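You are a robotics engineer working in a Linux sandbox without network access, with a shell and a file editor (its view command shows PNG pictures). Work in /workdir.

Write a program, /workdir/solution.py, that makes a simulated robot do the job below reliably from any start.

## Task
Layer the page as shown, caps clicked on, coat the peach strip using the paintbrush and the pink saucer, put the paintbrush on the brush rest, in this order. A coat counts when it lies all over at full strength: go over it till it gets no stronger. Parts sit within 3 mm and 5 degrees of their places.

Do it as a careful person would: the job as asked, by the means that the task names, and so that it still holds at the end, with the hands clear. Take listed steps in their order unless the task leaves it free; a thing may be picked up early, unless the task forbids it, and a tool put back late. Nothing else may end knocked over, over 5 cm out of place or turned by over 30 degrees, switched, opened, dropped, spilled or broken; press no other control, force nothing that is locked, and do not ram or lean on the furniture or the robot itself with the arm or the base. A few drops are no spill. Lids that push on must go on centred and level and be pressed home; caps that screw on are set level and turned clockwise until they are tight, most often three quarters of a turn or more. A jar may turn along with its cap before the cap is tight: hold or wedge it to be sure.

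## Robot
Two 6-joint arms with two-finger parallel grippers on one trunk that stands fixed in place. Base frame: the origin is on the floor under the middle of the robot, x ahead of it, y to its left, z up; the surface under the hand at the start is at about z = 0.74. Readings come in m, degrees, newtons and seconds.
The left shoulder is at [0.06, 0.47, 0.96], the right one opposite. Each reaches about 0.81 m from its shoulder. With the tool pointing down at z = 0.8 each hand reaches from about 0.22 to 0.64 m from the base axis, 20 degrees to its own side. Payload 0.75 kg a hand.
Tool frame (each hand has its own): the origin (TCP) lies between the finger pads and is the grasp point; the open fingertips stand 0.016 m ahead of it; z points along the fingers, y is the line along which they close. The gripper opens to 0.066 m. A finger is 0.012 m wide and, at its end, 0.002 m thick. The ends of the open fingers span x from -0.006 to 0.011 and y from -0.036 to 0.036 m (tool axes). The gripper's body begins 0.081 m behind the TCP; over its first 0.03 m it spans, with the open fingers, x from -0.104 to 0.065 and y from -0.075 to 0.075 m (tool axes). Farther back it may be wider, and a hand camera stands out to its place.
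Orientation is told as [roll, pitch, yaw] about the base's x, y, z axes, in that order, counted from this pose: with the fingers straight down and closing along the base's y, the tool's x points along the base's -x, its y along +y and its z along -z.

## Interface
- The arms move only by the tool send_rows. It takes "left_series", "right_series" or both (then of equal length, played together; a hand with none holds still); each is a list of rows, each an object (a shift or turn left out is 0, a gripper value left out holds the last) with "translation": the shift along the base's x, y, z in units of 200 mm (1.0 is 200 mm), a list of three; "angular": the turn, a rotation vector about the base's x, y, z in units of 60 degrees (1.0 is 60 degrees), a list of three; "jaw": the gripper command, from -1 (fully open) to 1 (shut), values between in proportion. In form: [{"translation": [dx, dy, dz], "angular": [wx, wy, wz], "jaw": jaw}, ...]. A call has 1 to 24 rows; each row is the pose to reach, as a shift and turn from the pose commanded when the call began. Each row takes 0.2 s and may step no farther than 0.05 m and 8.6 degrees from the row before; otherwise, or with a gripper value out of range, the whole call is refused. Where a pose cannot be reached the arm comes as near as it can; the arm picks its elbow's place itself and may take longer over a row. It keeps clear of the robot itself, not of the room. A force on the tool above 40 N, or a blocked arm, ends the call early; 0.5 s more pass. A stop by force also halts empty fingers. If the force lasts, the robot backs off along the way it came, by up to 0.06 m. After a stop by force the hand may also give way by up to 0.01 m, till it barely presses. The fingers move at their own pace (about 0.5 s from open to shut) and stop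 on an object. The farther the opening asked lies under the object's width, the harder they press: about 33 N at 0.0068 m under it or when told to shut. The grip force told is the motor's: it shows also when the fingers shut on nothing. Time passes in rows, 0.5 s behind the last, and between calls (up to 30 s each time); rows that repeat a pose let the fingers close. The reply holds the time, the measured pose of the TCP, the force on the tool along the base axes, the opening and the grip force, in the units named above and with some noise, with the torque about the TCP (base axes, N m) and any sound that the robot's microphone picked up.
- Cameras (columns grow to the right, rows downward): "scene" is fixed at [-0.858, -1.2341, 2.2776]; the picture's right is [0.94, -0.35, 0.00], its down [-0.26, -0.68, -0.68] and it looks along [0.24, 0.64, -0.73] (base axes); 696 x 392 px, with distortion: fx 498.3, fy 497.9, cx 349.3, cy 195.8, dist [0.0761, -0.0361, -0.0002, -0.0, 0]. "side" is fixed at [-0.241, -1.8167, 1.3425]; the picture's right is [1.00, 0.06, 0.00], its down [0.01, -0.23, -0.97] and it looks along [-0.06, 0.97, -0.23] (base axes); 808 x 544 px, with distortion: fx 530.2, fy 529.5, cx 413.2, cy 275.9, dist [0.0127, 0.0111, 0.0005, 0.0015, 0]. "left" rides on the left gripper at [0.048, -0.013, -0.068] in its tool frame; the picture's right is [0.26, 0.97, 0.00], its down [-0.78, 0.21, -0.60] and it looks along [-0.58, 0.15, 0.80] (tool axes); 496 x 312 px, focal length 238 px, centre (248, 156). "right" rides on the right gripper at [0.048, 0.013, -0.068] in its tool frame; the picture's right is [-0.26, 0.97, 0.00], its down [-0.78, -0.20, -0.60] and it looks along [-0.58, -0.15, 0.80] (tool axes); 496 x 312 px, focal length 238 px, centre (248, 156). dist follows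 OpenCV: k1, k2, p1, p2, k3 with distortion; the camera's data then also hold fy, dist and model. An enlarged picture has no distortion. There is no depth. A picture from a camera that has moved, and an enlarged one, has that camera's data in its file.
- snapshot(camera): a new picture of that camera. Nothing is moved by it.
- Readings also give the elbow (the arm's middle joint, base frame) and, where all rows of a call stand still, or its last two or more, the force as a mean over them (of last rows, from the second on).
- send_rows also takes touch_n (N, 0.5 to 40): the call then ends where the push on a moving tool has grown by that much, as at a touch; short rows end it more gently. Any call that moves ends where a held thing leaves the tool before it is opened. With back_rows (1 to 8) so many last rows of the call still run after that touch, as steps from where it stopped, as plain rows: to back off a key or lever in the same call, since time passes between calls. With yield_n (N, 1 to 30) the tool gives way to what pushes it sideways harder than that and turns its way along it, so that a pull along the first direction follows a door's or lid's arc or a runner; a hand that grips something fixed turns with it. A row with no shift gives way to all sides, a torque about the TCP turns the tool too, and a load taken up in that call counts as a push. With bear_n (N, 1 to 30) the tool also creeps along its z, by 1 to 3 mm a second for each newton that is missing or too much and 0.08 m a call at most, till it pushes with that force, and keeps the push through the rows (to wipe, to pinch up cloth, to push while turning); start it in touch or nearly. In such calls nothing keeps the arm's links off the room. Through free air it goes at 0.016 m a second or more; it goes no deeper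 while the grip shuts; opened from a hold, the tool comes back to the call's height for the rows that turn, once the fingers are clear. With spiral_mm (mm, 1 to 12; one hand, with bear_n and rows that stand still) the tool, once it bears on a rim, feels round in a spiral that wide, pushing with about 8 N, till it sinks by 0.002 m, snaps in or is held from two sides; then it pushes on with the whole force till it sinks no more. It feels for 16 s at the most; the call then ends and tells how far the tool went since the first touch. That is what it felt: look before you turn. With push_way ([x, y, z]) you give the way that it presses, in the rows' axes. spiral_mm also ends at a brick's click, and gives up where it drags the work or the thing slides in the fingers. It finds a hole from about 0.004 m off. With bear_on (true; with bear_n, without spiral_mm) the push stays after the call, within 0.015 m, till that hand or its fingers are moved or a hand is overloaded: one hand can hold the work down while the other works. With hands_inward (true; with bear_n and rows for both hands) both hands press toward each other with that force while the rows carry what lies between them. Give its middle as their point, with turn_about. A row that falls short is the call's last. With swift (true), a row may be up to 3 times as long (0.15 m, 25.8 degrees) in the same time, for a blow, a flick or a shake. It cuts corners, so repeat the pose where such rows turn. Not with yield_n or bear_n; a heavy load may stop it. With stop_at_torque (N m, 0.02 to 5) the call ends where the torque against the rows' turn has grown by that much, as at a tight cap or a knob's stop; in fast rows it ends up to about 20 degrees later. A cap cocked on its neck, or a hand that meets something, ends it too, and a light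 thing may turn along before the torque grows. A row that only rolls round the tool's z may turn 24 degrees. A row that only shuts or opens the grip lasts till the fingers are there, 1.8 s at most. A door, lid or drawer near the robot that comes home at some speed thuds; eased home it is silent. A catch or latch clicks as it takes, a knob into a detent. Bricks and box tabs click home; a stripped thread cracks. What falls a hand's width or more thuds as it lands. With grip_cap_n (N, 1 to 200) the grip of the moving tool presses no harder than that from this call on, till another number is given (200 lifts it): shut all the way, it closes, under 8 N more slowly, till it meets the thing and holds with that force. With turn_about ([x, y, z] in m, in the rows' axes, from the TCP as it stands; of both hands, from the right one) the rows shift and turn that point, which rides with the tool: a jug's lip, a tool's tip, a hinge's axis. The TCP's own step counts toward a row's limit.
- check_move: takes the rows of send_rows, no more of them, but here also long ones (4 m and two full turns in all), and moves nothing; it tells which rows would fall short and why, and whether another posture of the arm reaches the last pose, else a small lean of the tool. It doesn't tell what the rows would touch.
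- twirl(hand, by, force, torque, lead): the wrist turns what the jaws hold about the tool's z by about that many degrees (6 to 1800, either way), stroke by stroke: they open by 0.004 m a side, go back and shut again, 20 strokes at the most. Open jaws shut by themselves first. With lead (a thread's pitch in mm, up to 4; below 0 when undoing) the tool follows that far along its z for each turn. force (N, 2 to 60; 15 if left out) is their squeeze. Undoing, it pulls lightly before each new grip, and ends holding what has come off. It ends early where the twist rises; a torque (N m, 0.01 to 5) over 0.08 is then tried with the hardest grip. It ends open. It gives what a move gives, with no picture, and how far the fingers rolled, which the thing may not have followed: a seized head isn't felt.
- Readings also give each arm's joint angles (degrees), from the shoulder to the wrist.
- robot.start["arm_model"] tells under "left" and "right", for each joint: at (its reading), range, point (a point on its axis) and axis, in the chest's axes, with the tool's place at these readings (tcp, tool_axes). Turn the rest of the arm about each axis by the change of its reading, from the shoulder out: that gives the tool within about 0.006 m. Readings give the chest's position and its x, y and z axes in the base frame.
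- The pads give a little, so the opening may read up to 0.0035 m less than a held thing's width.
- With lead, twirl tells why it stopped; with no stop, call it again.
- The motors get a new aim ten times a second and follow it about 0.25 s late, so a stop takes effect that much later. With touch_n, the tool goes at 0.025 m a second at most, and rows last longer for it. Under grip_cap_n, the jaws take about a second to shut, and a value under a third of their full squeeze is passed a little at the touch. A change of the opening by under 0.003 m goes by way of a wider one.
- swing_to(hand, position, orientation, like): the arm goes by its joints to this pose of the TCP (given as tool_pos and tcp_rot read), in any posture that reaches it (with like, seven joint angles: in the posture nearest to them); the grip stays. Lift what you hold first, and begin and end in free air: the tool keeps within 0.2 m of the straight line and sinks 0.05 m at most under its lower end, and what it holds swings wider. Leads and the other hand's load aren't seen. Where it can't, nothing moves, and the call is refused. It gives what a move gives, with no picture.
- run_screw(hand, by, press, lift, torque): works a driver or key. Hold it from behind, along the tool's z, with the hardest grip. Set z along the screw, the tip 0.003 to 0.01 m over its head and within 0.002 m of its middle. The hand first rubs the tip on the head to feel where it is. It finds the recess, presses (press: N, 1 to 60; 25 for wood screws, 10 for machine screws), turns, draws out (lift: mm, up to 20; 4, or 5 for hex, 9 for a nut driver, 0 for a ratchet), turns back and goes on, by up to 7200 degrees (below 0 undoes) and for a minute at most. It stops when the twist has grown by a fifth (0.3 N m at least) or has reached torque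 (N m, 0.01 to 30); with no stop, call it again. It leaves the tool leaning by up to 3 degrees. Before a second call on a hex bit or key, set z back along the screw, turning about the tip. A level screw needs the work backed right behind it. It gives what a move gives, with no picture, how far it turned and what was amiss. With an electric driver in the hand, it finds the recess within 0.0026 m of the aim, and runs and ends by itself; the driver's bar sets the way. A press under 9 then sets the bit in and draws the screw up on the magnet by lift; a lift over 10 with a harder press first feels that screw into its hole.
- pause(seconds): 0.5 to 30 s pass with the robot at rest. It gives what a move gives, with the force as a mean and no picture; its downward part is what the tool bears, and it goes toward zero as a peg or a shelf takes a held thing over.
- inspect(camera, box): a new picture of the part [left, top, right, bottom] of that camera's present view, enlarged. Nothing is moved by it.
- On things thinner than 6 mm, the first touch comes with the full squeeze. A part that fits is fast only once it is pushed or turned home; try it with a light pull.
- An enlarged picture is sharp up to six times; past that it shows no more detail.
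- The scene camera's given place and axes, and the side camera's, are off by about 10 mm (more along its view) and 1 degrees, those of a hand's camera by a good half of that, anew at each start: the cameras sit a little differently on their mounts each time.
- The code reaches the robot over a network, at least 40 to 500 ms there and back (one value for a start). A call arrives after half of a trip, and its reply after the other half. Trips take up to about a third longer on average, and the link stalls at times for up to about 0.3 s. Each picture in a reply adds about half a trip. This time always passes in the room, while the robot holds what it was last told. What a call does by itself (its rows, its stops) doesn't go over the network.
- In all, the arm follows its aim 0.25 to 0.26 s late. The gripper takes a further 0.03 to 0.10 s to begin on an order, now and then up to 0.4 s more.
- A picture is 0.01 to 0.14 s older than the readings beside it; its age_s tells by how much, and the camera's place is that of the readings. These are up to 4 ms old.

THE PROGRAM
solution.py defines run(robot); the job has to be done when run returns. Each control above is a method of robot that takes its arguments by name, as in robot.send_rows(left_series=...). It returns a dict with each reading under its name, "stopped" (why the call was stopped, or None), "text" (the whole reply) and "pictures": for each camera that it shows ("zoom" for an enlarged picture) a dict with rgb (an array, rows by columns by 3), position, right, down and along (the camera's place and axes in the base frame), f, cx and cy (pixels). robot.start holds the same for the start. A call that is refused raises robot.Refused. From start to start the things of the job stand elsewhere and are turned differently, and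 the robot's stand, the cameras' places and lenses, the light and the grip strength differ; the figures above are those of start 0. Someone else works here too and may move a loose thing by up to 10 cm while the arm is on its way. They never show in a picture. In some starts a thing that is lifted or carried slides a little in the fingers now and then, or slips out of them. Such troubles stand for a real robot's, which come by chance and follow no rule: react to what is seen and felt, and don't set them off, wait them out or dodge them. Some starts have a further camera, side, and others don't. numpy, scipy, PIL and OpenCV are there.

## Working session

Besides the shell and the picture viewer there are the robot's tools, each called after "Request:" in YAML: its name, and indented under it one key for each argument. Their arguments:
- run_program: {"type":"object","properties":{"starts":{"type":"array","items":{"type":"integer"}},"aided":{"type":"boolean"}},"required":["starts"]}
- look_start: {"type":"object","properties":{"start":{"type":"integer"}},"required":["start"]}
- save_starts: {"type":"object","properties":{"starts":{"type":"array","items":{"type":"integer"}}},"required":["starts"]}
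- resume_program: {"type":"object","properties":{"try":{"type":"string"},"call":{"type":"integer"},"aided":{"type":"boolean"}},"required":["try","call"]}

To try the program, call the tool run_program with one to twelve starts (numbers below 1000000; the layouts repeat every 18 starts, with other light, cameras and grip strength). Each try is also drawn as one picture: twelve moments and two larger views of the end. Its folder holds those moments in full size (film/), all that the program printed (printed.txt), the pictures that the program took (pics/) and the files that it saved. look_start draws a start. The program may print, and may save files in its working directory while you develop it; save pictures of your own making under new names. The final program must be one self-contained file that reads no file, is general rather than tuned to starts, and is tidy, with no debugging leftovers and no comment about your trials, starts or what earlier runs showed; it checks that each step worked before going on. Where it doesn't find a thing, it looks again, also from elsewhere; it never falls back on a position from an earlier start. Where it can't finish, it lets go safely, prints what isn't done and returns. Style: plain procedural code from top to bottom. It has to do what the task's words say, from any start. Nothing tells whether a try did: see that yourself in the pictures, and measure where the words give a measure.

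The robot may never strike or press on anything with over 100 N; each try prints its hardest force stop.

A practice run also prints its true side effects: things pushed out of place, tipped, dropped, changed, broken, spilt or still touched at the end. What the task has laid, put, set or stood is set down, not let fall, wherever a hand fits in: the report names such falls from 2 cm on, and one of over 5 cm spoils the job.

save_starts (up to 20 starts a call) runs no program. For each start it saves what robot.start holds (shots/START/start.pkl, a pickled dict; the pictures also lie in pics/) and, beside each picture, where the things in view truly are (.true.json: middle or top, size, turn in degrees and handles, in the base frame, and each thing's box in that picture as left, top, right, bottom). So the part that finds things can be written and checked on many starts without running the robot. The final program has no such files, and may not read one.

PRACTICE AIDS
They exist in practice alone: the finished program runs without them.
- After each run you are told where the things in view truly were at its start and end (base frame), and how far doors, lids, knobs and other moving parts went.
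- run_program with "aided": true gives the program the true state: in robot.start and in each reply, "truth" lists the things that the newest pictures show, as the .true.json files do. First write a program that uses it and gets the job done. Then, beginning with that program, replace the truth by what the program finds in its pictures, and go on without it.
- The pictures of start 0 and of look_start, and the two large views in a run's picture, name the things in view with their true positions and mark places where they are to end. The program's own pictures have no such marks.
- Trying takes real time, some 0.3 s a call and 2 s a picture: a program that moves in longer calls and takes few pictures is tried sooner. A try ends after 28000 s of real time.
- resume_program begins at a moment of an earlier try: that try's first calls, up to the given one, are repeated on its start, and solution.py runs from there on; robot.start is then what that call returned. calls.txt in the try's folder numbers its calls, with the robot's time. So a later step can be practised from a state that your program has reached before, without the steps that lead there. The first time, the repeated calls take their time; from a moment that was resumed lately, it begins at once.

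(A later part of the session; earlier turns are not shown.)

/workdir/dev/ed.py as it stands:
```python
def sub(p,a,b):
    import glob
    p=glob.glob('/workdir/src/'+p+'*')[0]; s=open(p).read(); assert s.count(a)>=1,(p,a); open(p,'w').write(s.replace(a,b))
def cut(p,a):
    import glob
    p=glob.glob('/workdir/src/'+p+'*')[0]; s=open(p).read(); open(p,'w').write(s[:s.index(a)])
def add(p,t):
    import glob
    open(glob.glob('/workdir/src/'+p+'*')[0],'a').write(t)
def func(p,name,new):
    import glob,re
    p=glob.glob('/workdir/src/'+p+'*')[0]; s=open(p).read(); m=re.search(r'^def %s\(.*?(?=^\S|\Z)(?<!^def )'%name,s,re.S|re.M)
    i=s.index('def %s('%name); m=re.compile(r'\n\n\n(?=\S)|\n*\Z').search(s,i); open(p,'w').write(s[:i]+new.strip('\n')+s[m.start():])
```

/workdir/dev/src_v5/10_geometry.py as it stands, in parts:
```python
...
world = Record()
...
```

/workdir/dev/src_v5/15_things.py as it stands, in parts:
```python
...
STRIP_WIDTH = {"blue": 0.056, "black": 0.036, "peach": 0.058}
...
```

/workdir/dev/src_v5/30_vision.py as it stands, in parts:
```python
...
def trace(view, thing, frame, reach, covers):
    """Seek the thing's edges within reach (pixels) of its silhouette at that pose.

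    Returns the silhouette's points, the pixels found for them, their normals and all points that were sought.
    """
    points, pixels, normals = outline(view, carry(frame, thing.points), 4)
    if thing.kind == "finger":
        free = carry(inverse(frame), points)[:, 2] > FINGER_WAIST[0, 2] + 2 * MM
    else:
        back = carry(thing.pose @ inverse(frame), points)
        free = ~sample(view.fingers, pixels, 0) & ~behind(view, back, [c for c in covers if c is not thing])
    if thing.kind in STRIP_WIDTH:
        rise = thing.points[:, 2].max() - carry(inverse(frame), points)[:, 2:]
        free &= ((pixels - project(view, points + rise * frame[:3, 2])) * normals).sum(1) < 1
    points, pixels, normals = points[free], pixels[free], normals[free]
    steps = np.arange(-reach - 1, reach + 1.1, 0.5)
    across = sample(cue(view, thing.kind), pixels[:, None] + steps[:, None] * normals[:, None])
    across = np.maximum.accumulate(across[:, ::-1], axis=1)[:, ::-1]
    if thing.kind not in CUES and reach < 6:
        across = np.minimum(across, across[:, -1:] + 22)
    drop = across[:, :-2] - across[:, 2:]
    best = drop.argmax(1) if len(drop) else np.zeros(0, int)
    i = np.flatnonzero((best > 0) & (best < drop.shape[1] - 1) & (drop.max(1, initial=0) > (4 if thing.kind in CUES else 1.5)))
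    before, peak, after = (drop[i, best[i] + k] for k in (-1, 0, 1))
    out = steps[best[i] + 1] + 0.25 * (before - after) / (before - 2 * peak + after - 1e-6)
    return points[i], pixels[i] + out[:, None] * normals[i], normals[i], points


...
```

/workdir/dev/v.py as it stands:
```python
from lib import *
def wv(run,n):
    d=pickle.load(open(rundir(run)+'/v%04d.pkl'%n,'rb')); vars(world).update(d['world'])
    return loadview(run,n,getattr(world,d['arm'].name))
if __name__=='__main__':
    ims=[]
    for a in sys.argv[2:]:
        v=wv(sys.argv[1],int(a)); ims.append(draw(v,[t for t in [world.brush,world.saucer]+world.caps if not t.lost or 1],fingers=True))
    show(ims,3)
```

View /workdir/view/a.png

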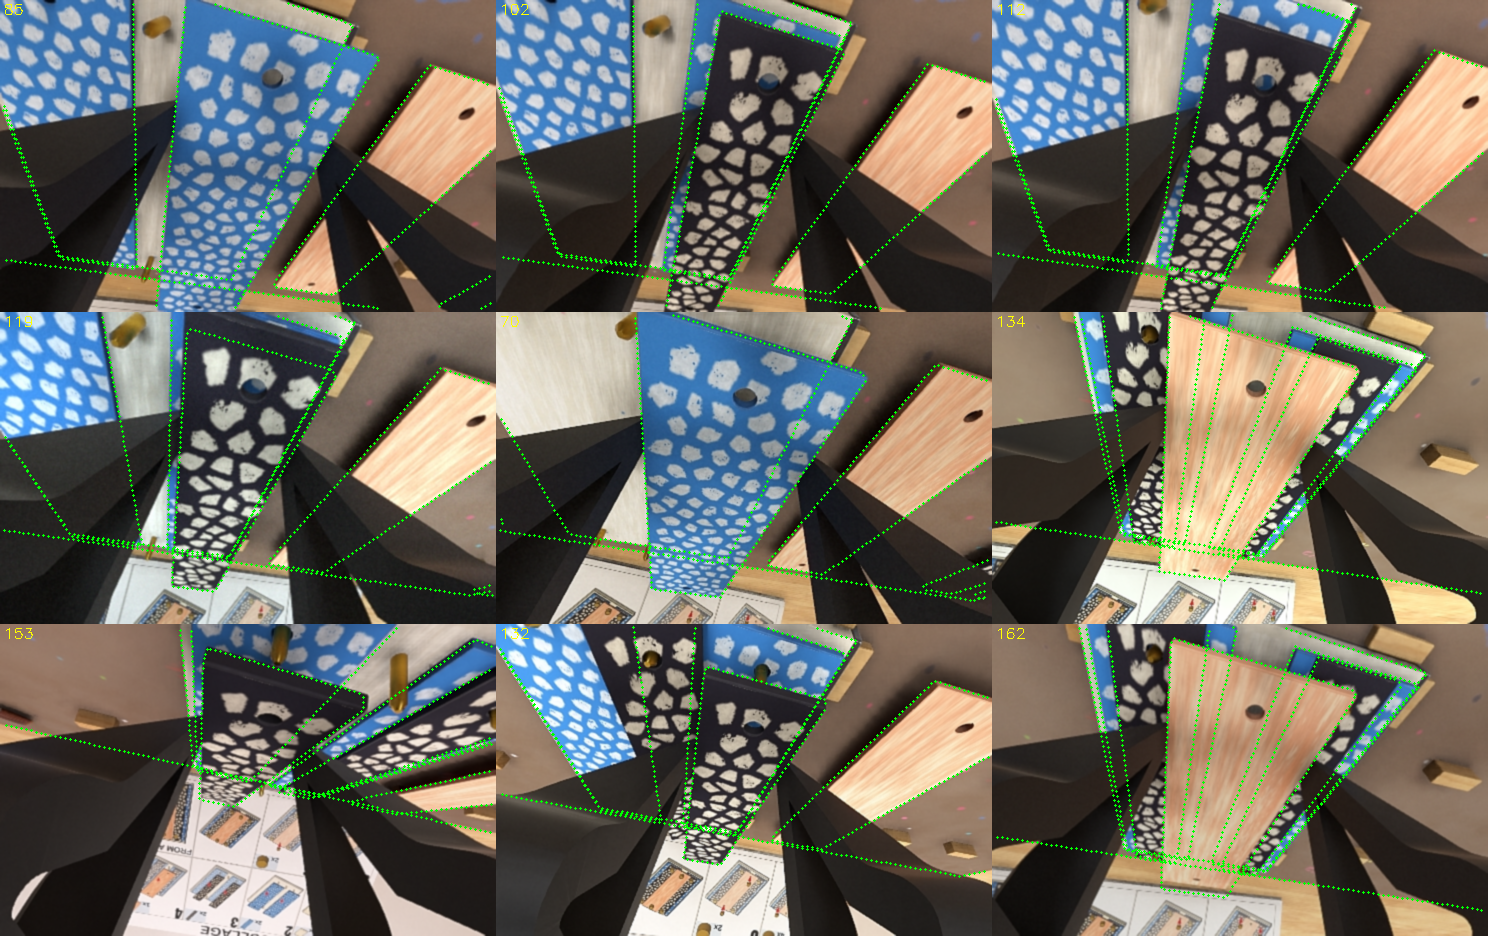

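```bash
cd /workdir/dev; cat > e64.py <<'EOF'
from ed import *
sub('30','''    if thing.kind in STRIP_WIDTH:
        rise =''','''    if thing in world.strips:
        rise =''')
EOF
python3 e64.py; python3 t34.py | awk '{printf "%s%s", $0, (NR%2? "   |  ":"\n")}' | sed 's/prior//g; s/tilt//g; s/  */ /g'; cd ..;  for a in 4:114 13:136 14:57; do s=${a%:*}; n=${a#*:}; echo == $s; grep -B7 -A8 "^\[$n\] SETBACK" runs/059_start$s/log.txt | grep -v sight | cut -c1-120; done
```

```text
1 57 r blue [-0.6 -0.5 -0.1] fit [-0.1 -0.2 -0.7] 0.2/1 | 1 73 l blue [-2.2 0. -0.8] fit [-1. -0.6 -0.1] 0.2/0
1 83 l blue [-0.1 -0.3 0. ] fit [-0. -0.2 0. ] 0.6/1 | 1 91 l blue [ 0.7 -1.1 -1.5] fit [ 1.2 -1.4 -0.8] 0.6/0
FAIL 1 103 l black [ 1.4 -0. -1.1] fit [ 1.4 -0. -1.1] 0.2/1 | 1 120 l black [ 1.7 -0.2 -1. ] fit [ 2. -0.4 -1. ] 0.2/0
1 140 l peach [-0.5 0.1 -0.1] fit [0.5 0.3 0.1] 0.3/0 | 2 69 r blue [ 0.2 -0.1 -0.7] fit [ 0.2 0.1 -0.9] 0.5/1
2 89 l blue [-1.2 -1.5 -0.2] fit [-0.3 -0.7 -0.4] 0.1/0 | FAIL 2 94 l blue [ 1.7 -0.7 -1.4] fit [ 1.7 -0.7 -1.4] 0.2/1
2 113 l black [ 2.2 -0.9 -1. ] fit [ 2.5 -0.4 -0.3] 0.5/0 | 2 120 l black [ 4.1 -1.4 0.8] fit [ 4.4 -1.1 -0.9] 0.9/0
2 129 l black [ 4. -1.1 0.8] fit [ 4. -0.8 -0.1] 1.2/0 | 2 138 l black [ 5.1 -0.8 1.1] fit [ 3.4 -0.9 -0.7] 0.2/1
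2 153 l black [ 2.1 -0.5 0.4] fit [-0.2 -0. 0.8] 1.6/1 | 2 182 l black [ 0.6 -0.2 -0.1] fit [ 1.1 0. -0.3] 0.5/0
2 192 l black [ 0.4 -0.5 0.5] fit [ 0.1 -0.2 0.2] 0.3/0 | FAIL 3 70 l blue [ 0.1 -0.2 0.2] fit [ 0.1 -0.2 0.2] 0.2/0
3 86 r blue [-0.3 -0. -0.2] fit [-0.1 -0.6 -0.5] 0.1/0 | 3 102 l black [ 0. 1.1 -0.3] fit [ 0.8 0.2 -0.2] 0.4/0
3 109 l black [-0.8 -0.3 -0.1] fit [-0.2 -0.5 -0.2] 0.5/0 | 3 116 l black [-1.2 -0.3 0.1] fit [-0.3 -0.2 -0. ] 0.4/0
3 133 l black [ 1.3 -0.3 -0.1] fit [ 0.8 -0.6 -0.1] 0.4/0 | 3 151 l peach [-0.5 0.5 -0. ] fit [-0.8 0.4 -0.1] 0.3/1
4 56 r blue [-1.4 -0.3 -0.5] fit [-0.7 -0.4 -0.7] 0.3/1 | 4 74 l blue [ 0.2 0.3 -0.2] fit [ 0.4 0.1 -0.3] 0.5/1
4 92 l black [-0.6 -0.1 -1.1] fit [-0.3 -0.1 -0.6] 0.4/0 | 4 132 l black [-0.2 -1.2 -0. ] fit [-1. -1.8 1.3] 1.9/0
5 70 l blue [-0.8 -0.2 -0.2] fit [-0.4 -0.6 -0.4] 1.0/1 | 5 92 l blue [-0.9 -1.6 0.9] fit [-0.5 -0.8 1.2] 1.3/1
5 104 l black [ 1.2 -0.1 -0.6] fit [ 2. -0.2 0.5] 0.8/0 | 5 109 l black [-1.4 0.1 -1.5] fit [ 2. -0.2 -0.5] 0.9/1
5 119 l black [ 6.2 0.8 -1.7] fit [ 5.7 0.4 -1. ] 0.5/1 | 5 125 l black [ 5.6 0.4 -4. ] fit [ 5.5 -0.1 -1.4] 0.7/3
5 150 l black [ 2.7 -0.2 -1.6] fit [ 3.5 -0.6 -1.8] 0.6/3 | 5 171 l black [ 2. 0. -0.2] fit [ 3.6 -0.3 0.3] 0.5/0
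5 181 l black [3. 0.9 0. ] fit [3.9 0.6 0.8] 0.5/1 | 5 189 l black [ 4.8 0.5 -1.1] fit [ 5. 0.4 -0.5] 0.4/0
5 195 l black [ 7. 0.1 -0.9] fit [ 6.1 -0.2 -1.1] 0.7/1 | 5 217 l black [ 2. -0.3 3.3] fit [3. 0.4 3.8] 0.7/1
8 70 r blue [ 0.4 0.1 -0.3] fit [ 0.5 0.4 -0.7] 0.2/0 | 8 86 l blue [-0.1 -0.9 0.1] fit [-0.7 0.2 -0.2] 0.5/0
8 99 l black [ 1.2 0.3 -1.5] fit [-2.3 -0.2 -1.2] 0.1/0 | 8 113 l black [ 2. 0.6 -1.6] fit [ 2.8 0.2 -1.2] 0.3/0
8 135 l black [ 2. 0.3 -0.3] fit [ 2.9 0.4 -0.3] 0.1/0 | 8 145 l black [ 0. -0.5 -0.6] fit [ 3.6 -0.1 -0. ] 1.2/3
8 198 l black [-5.5 0.2 0.4] fit [-4.8 0.2 -0.8] 1.1/1 | 10 55 l blue [-0.5 0.5 0.2] fit [-0.1 -0. -0. ] 0.3/0
10 65 l blue [ 0.4 -0.5 -2.5] fit [-0.5 0.2 0.1] 0.7/1 | 10 83 l blue [ 0.2 -0.5 0.5] fit [ 0.2 -0.6 -0.1] 1.1/1
10 100 l black [ 0.1 -0.6 -0.5] fit [ 0.7 -0.5 -0. ] 0.2/0 | 10 113 l black [0.1 0.8 0.4] fit [ 0.5 0.5 -0.1] 0.4/0
10 134 l peach [-0.4 -0.6 -0.6] fit [ 1. -0.3 -0.7] 0.3/0 | 10 164 l peach [ 0.4 0.3 -1.2] fit [ 0.2 0.1 -0. ] 0.9/1
10 173 l peach [ 1.4 0.1 -1.7] fit [ 1.1 0.2 -0.3] 1.2/2 | 13 74 l blue [ 0.4 -0.2 -0.2] fit [ 0.3 -0.6 -0. ] 0.4/0
13 92 l blue [ 0.1 0.8 -0.7] fit [ 0.4 0.2 -0.9] 0.6/1 | 13 108 l black [-0.5 1.2 -0.6] fit [0.5 0.6 0.6] 0.2/0
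13 122 l black [ 1.2 -0.3 -0.4] fit [ 1.4 0. -0.3] 0.2/1 | 13 152 l peach [ 0.4 -0.6 0.6] fit [ 1. -0.2 0.2] 0.3/1
13 162 l peach [-0.1 0.8 3.4] fit [0.2 0.4 0.2] 2.4/3 | 14 72 l blue [ 0.4 -1.2 -0.1] fit [ 0.2 -0.5 -0.2] 0.5/1
FAIL 14 85 l blue [-0.3 -1.1 -0.5] fit [-0.3 -1.1 -0.5] 0.1/0 | FAIL 14 102 l black [-0.2 0. -0.4] fit [-0.2 0. -0.4] 0.3/1
FAIL 14 112 l black [-7.2 -0.1 -2.2] fit [-7.2 -0.1 -2.2] 0.2/1 | FAIL 14 121 l black [-7.7 0.4 -3.1] fit [-7.7 0.4 -3.1] 0.2/3
FAIL 14 130 l black [-7.6 0.2 -2.3] fit [-7.6 0.2 -2.3] 0.1/4 | 14 153 l black [-0.4 -0.6 -0.5] fit [-0.4 -0.2 -0.3] 0.9/1
14 160 l black [-8.5 -0.4 -0.6] fit [-4.1 -0.6 -0.5] 1.0/0 | 14 169 l black [-7.7 -0.3 -3.6] fit [-9.7 -1. -1.2] 0.2/1
FAIL 14 177 l black [-7.4 -0.7 -5.2] fit [-7.4 -0.7 -5.2] 0.2/9 | 14 201 l black [ 0.4 -0.2 -0.5] fit [ 0.8 -0.7 -0.4] 0.1/1
14 208 l black [-4.5 -0.6 -2.5] fit [-8.2 -0.5 -1.5] 0.4/2 | == 4
[102]   loc move_strip black [ 0.7 -0.4 -0.3 -0.5 -0.2 -0. ] 105 0.94 True
[102] TAKE right black [ 0 40 25] tilt 0 yaw 0 pitch 20 w 0.049999999999999996 score 3.63
[106]   loc see_before_g black [ 1.1 -0.5 -0.9  0.4 -0.5  0. ] 100 0.91 True
[107]   settle 0.9 mm 0
[111]   settle 0.8 mm 3
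[112]   held 0.0354 [-0.7 -0.6  0.5 -0.3 -0.5  0.1]
  [113] STOPPED stopped in row 7 (right hand): the held thing left the tool; the commanded pose is now the measured one
[114] SETBACK something has slipped from the fingers
[124] FIND black True [ -39 -219   16] -4 10
[124] TAKE left black [  0 375  21] tilt 0 yaw 0 pitch 20 w 0.049999999999999996 score 5.07
[127]   loc see_before_g black [ 0.7  0.1  0.6 -0.4 -0.4 -0. ] 100 0.89 True
[128]   settle 1.4 mm 0
[129]   settle 0.8 mm 0
[130]   held 0.0354 [-0.8  0.2 -1.2  0.4 -0.4 -0.1]
== 13
[127] STEP lay_layer [2] t=240
[127] TAKE left peach [  0 138  21] tilt 0 yaw 0 pitch 10 w 0.066 score 6.37
[129]   loc see_before_g peach [ 0.3 -0.   0.2 -0.  -0.3 -0. ] 129 1.00 True
[130]   settle 1.8 mm 0
[133]   settle 0.9 mm 2
[134]   held 0.0574 [-1.   0.   0.1  0.  -0.3 -0. ]
  [135] STOPPED stopped in row 8 (left hand): the held thing left the tool; the commanded pose is now the measured one
[136] SETBACK something has slipped from the fingers
[144] FIND peach True [ -2 138  22] 0 1
[144] TAKE left peach [ -2 138  22] tilt 1 yaw 0 pitch 10 w 0.066 score 6.37
[146]   loc see_before_g peach [ 0.5  0.1 -0.1  0.7 -0.1 -0. ] 129 1.00 True
[147]   settle 1.3 mm 0
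[149]   settle 0.6 mm 1
[150]   held 0.0574 [ 0.3 -0.   0.3 -0.7 -0.1  0.2]
[152]   grip peach [-0.1  0.7  0.3 -0.1  0.   0.4]
== 14
[48] STEP lay_layer [0] t=88
[48] TAKE left blue [   0 -150   21] tilt 0 yaw 0 pitch 10 w 0.066 score 6.40
[50]   loc see_before_g blue [ 0.  -0.2 -0.1  0.1 -0.3 -0. ] 129 0.96 True
[51]   settle 1.6 mm 0
[54]   settle 0.5 mm 2
[55]   held 0.0554 [ 1.7 -0.2  0.4 -0.1 -0.3  0.1]
  [56] STOPPED stopped in row 9 (left hand): the held thing left the tool; the commanded pose is now the measured one
[57] SETBACK something has slipped from the fingers
[64] FIND blue True [ -3 -78  20] -5 16
[64] TAKE left blue [ -3 -78  20] tilt 15 yaw -5 pitch 8 w 0.066 score 6.47
[66]   loc see_before_g blue [-0.1 -0.3 -0.5  0.  -0.  -0.2] 127 0.95 True
[68]   settle 1.0 mm 1
[69]   settle 0.8 mm 0
[70]   held 0.0554 [ 0.3 -0.1  0.7  0.  -0.   0.2]
[72]   grip blue [0.  0.9 0.  0.2 0.1 0.5]
[73]   settle 0.7 mm 1
```

```bash
cd /workdir; wc -l src/*; ls dev | head -80; cat src/10_geometry.py src/15_things.py
```

```text
  113 src/10_geometry.py
  130 src/15_things.py
  267 src/20_arm.py
  198 src/30_vision.py
  130 src/40_calibration.py
  197 src/50_find.py
  133 src/60_handling.py
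   69 src/70_strips.py
  148 src/80_caps.py
  119 src/85_brush.py
  152 src/87_paint.py
   62 src/90_job.py
 1718 total
an0.py
an1.py
an10.py
an2.py
an3.py
an4.py
an5.py
an6.py
an7.py
an8.py
an9.py
base0.py
cal0.pkl
cal0x.pkl
e1.py
e10.py
e11.py
e2.py
e3.py
e4.py
e5.py
e6.py
e60.py
e61.py
e62.py
e63.py
e64.py
e7.py
e8.py
e9.py
ed.py
hooks.py
lay.py
lib.py
mk.sh
mont.py
plot.py
ptools.py
src_v1
src_v2
src_v3
src_v4
src_v5
t1.py
t10.py
t11.py
t12.py
t13.py
t14.py
t15.py
t16.py
t17.py
t18.py
t19.py
t19b.py
t2.py
t20.py
t21.py
t22.py
t23.py
t24.py
t25.py
t26.py
t27.py
t28.py
t29.py
t3.py
t30.py
t31.py
t32.py
t33.py
t34.py
t4.py
t5.py
t6.py
t7.py
t8.py
t9.py
tour.py
truth18.pkl
"""Layer the journal page, cap its posts, coat the peach strip and lay the brush on its rest.

Places are kept in the board's frame: its origin lies on the table under the middle of the page,
x runs along the strips, away from the robot, and z up. Each arm finds this frame, and the errors
of its own joints and camera, by fitting known outlines to the pictures of its hand camera.
"""
import re
from itertools import product

import cv2
import numpy as np
from scipy.ndimage import map_coordinates, maximum_filter1d, uniform_filter1d
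from scipy.spatial.transform import Rotation

MM = 0.001
DEG = np.pi / 180
UP = np.array([0.0, 0.0, 1.0])


class Record:
    """Named values."""

    def __init__(self, **values):
        vars(self).update(values)


class Trouble(Exception):
    """A step can't be done."""


class Setback(Exception):
    """A step has gone wrong and is to be begun again."""


world = Record()


# ---------------------------------------------------------------- geometry

def rx(a):
    return np.array([[1, 0, 0], [0, np.cos(a), -np.sin(a)], [0, np.sin(a), np.cos(a)]])


def ry(a):
    return np.array([[np.cos(a), 0, np.sin(a)], [0, 1, 0], [-np.sin(a), 0, np.cos(a)]])


def rz(a):
    return np.array([[np.cos(a), -np.sin(a), 0], [np.sin(a), np.cos(a), 0], [0, 0, 1]])


def turn(vector):
    return cv2.Rodrigues(np.array(vector, float))[0]


def turn_vector(rotation):
    return Rotation.from_matrix(rotation).as_rotvec()


def pose(place=(0, 0, 0), rotation=np.eye(3)):
    result = np.eye(4)
    result[:3, :3], result[:3, 3] = rotation, place
    return result


def inverse(frame):
    return np.linalg.inv(frame)


def carry(frame, points):
    return np.asarray(points) @ frame[:3, :3].T + frame[:3, 3]


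def shifted(frame, by):
    return pose(frame[:3, 3] + by, frame[:3, :3])


def nudge(six):
    return pose(six[:3], turn(six[3:]))


def difference(a, b):
    """The shift and turn from pose a to pose b, in a's axes."""
    step = inverse(a) @ b
    return np.r_[step[:3, 3], turn_vector(step[:3, :3])]


def between(a, b, step, step_turn):
    """Poses on the straight way from a (left out) to b."""
    shift, vector = b[:3, 3] - a[:3, 3], turn_vector(b[:3, :3] @ a[:3, :3].T)
    count = int(max(norm(shift) / step, norm(vector) / step_turn)) + 1
    return [pose(a[:3, 3] + shift * t, turn(vector * t) @ a[:3, :3]) for t in np.arange(1, count + 1) / count]


def norm(vectors):
    return np.linalg.norm(vectors, axis=-1)


def spread(shift_mm, turn_deg):
    """Uncertainty of a pose, as six numbers."""
    return np.r_[np.ones(3) * shift_mm * MM, np.ones(3) * turn_deg * DEG]


def bearing(vector):
    return np.arctan2(vector[1], vector[0])


def tilt(frame):
    return np.arccos(np.clip(frame[2, 2], -1, 1))


def wrap(angle, period=2 * np.pi):
    return (angle + period / 2) % period - period / 2


# ---------------------------------------------------------------- the things

def block(size, spacing=0.02):
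    """Points on the top and bottom of a box that stands on its origin."""
    xs, ys = (np.linspace(-side / 2, side / 2, 2 + int(side / spacing)) for side in size[:2])
    return np.array([(x, y, z) for x in xs for y in ys for z in (0, size[2])])


def turned(profile, sides=24):
    """Points of a round thing, from pairs of radius and height in mm."""
    angles = np.arange(sides) * 2 * np.pi / sides
    return np.array([(r * np.cos(a), r * np.sin(a), z) for r, z in profile for a in angles]) * MM


def rod(sections):
    """Points of a thing along x, from its sections: place, half width and half height in mm."""
    angles = np.arange(12) * np.pi / 6
    return np.array([(x, wide * np.cos(a), high * np.sin(a)) for x, wide, high in sections for a in angles]) * MM


def body(kind, frame, points, **more):
    return Record(kind=kind, pose=frame, points=points, lost=False, **more)


BOARD_TOP, PAGE_TOP, LAYER = 0.009, 0.021, 0.004
POST_X, POST_Y, POST_FREE = 0.086, 0.040, 0.008
STRIP_LENGTH = 0.2
STRIP_WIDTH = {"blue": 0.056, "black": 0.036, "peach": 0.058}
WIDTH = {"cap": 0.014, "brush": 0.0105, **STRIP_WIDTH}
NAMES = {"brush": "paintbrush", "saucer": "saucer", "cap": "cap", **{kind: kind + " strip" for kind in STRIP_WIDTH}}
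SUPPLY = (("blue", -0.15), ("blue", 0.225), ("black", 0.305), ("black", 0.375), ("peach", 0.138))
LAYERS = (("blue", (-POST_Y, POST_Y)), ("black", (-POST_Y, POST_Y)), ("peach", (0.0,)))
POSTS = ((1, 1, 2), (1, -1, 2), (-1, 1, 2), (-1, -1, 2), (1, 0, 3), (-1, 0, 3))
CAP = turned(((6.9, -6), (6.9, 4.8), (1, 7.4)))
HANDLE = rod([(x, r, r) for x, r in ((-96, 3.5), (-80, 4.4), (-60, 5.3), (-40, 5.9), (-20, 6.3), (0, 6.5), (20, 6.4), (45, 5.7))])
FERRULE = rod(((58, 5.8, 5), (82, 9.4, 2.9), (95.5, 10.5, 2.3)))
BRISTLES = rod(((96, 10.5, 2.2), (105, 11.7, 2.2), (118, 11.8, 0.5)))
BRUSH = np.vstack([HANDLE, FERRULE, BRISTLES])
BRUSH_TIP = np.array([0.118, 0, 0])
ON_REST, ON_SUPPORTS = pose([-0.024, -0.235, 0.030]), pose([-0.008, SUPPLY[0][1], 0.0265])
SAUCER = turned(((34, -6), (40, 6.5)))
POOL = turned(((33.6, 2.7),), 36)
PARTS = {"brush": (("handle", HANDLE), ("ferrule", FERRULE), ("bristles", BRISTLES)), "saucer": (("paint", POOL),)}
LEAFLET_FOOT, LEAFLET_SLOPE, LEAFLET_SIDE, LEAFLET_TOP = 0.18, 2.0, 0.36, 0.28

FINGER_TIP = np.array([[-1.2, 0, 16], [-1.2, 2, 16], [8.4, 0, 16], [8.4, 1.6, 16]]) * MM
FINGER_WAIST = np.array([[-11.4, 2.8, -12], [-11.4, 12, -12], [13.9, 2.8, -12], [13.9, 14.1, -12]]) * MM
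FINGER_ROOT = np.array([[-21, 4, -36], [-21, 24, -36], [19.5, 4, -36], [19.5, 25, -36],
                        [-28, 4, -56], [-28, 27, -56], [26, 4, -56], [26, 27, -56]]) * MM
PAD_MIDDLE = 3.6 * MM
HAND_BODY = np.vstack([block((0.169, 0.15, 0.03)) + [-0.0195, 0, -0.111], block((0.13, 0.11, 0.06)) + [0, 0, -0.2],
                       block((0.02, 0.05, 0.02)) + [0.048, 0, -0.081]])

CELL, CORNER, CELLS = 0.002, np.array([-0.5, -0.9]), np.array([550, 900])
ROOMS = np.array([0, 2, 4, 6, 10, 14]) * MM


def lay_out_board():
    world.board = body("board", pose(), block((0.3, 0.84, BOARD_TOP), 0.08))
    world.page = body("page", pose([0, -0.0015, PAGE_TOP]), block((0.21, 0.143, 0), 0.05))
    world.strips = [body(kind, pose([0, y, PAGE_TOP]), block((STRIP_LENGTH, STRIP_WIDTH[kind], LAYER)))
                    for kind, y in SUPPLY]
    world.posts = [body("post", pose([x * POST_X, y * POST_Y, PAGE_TOP + layers * LAYER]),
                        turned(((2.5, 0), (2.5, 6), (1.2, 8)), 12), cap=None) for x, y, layers in POSTS]
    boxes = [((0, 0), (0.232, 0.168, PAGE_TOP))]
    boxes += [((x, y), (0.01, STRIP_WIDTH[kind] - 0.02, PAGE_TOP)) for kind, y in SUPPLY for x in (-0.052, 0.052)]
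    boxes += [((x, ON_REST[1, 3] + y), (0.011, wide, high)) for x in (-0.07, 0.02)
              for y, wide, high in ((0, 0.04, 0.025), (-0.016, 0.008, 0.033), (0.016, 0.008, 0.033))]
    world.fixtures = [body("block", pose([x, y, 0]), block(size, 1)) for (x, y), size in boxes]
    world.caps, world.brush, world.saucer = [], body("brush", ON_REST, BRUSH), body("saucer", ON_REST, SAUCER)
    world.brush.lost = world.saucer.lost = True


def things():
    known = [world.board, *world.fixtures, *world.posts, *world.strips, *world.caps, world.brush, world.saucer]
    return [thing for thing in known if not thing.lost]


def solids(*without):
    return [thing for thing in things() if thing.kind in ("board", "block", *STRIP_WIDTH) and thing not in without]


def finger_points(width, side, *parts):
    return (np.vstack(parts) + [0, width / 2, 0]) * [1, side, 1]


def hand_points(width):
    """Points all over the hand; those far from the fingertips stand out by a margin."""
    sections = np.vstack([np.linspace(FINGER_TIP, FINGER_WAIST, 9), np.linspace(FINGER_WAIST, FINGER_ROOT[:4], 4)[1:],
                          FINGER_ROOT[None, 4:]])
    finger = np.concatenate([sections, (sections[:, :2] + sections[:, 2:]) / 2], axis=1).reshape(-1, 3)
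    return np.vstack([finger_points(width, -1, finger), finger_points(width, 1, finger), HAND_BODY + [0, 0, 4 * MM]])


def cells(points):
    return np.clip(np.round((np.asarray(points)[..., :2] - CORNER) / CELL), 0, CELLS - 1).astype(np.int32)


def relief(*without, more=()):
    """Maps of how high things stand over the table, with the things widened by each of ROOMS."""
    parts = []
    for thing in [*things(), *more]:
        if thing not in without:
            points, along = carry(thing.pose, thing.points), thing.points[:, 0]
            cuts = np.unique(along) if thing.kind in ("brush", *STRIP_WIDTH) else (-1, 1)
            parts += [points[(along >= a) & (along <= b)] for a, b in zip(cuts, cuts[1:])]
    heights = np.zeros(CELLS, np.float32)
    for part in sorted(parts, key=lambda part: part[:, 2].max()):
        cv2.fillConvexPoly(heights, cv2.convexHull(cells(part)[:, ::-1].copy()), float(part[:, 2].max()))
    xs, ys = (CORNER[i] + CELL * np.arange(CELLS[i]) for i in (0, 1))
    leaflet = np.outer(np.clip((xs - LEAFLET_FOOT) * LEAFLET_SLOPE, 0, LEAFLET_TOP), abs(ys) < LEAFLET_SIDE)
    heights = np.maximum(heights, leaflet, dtype=np.float32)
    discs = [cv2.getStructuringElement(cv2.MORPH_ELLIPSE, (2 * round(r / CELL) + 1,) * 2) for r in ROOMS]
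    return np.array([cv2.dilate(heights, disc) for disc in discs])


def height_at(heights, points):
    at = cells(points)
    return heights[..., at[..., 0], at[..., 1]]


def height_over(heights, points):
    return points[..., 2] - height_at(heights, points)


def room(heights, points):
    """How far these points could shift sideways without meeting anything; negative where they already do."""
    return ROOMS[(height_over(heights, points) > 0).all(-1)].max(initial=-1)
```

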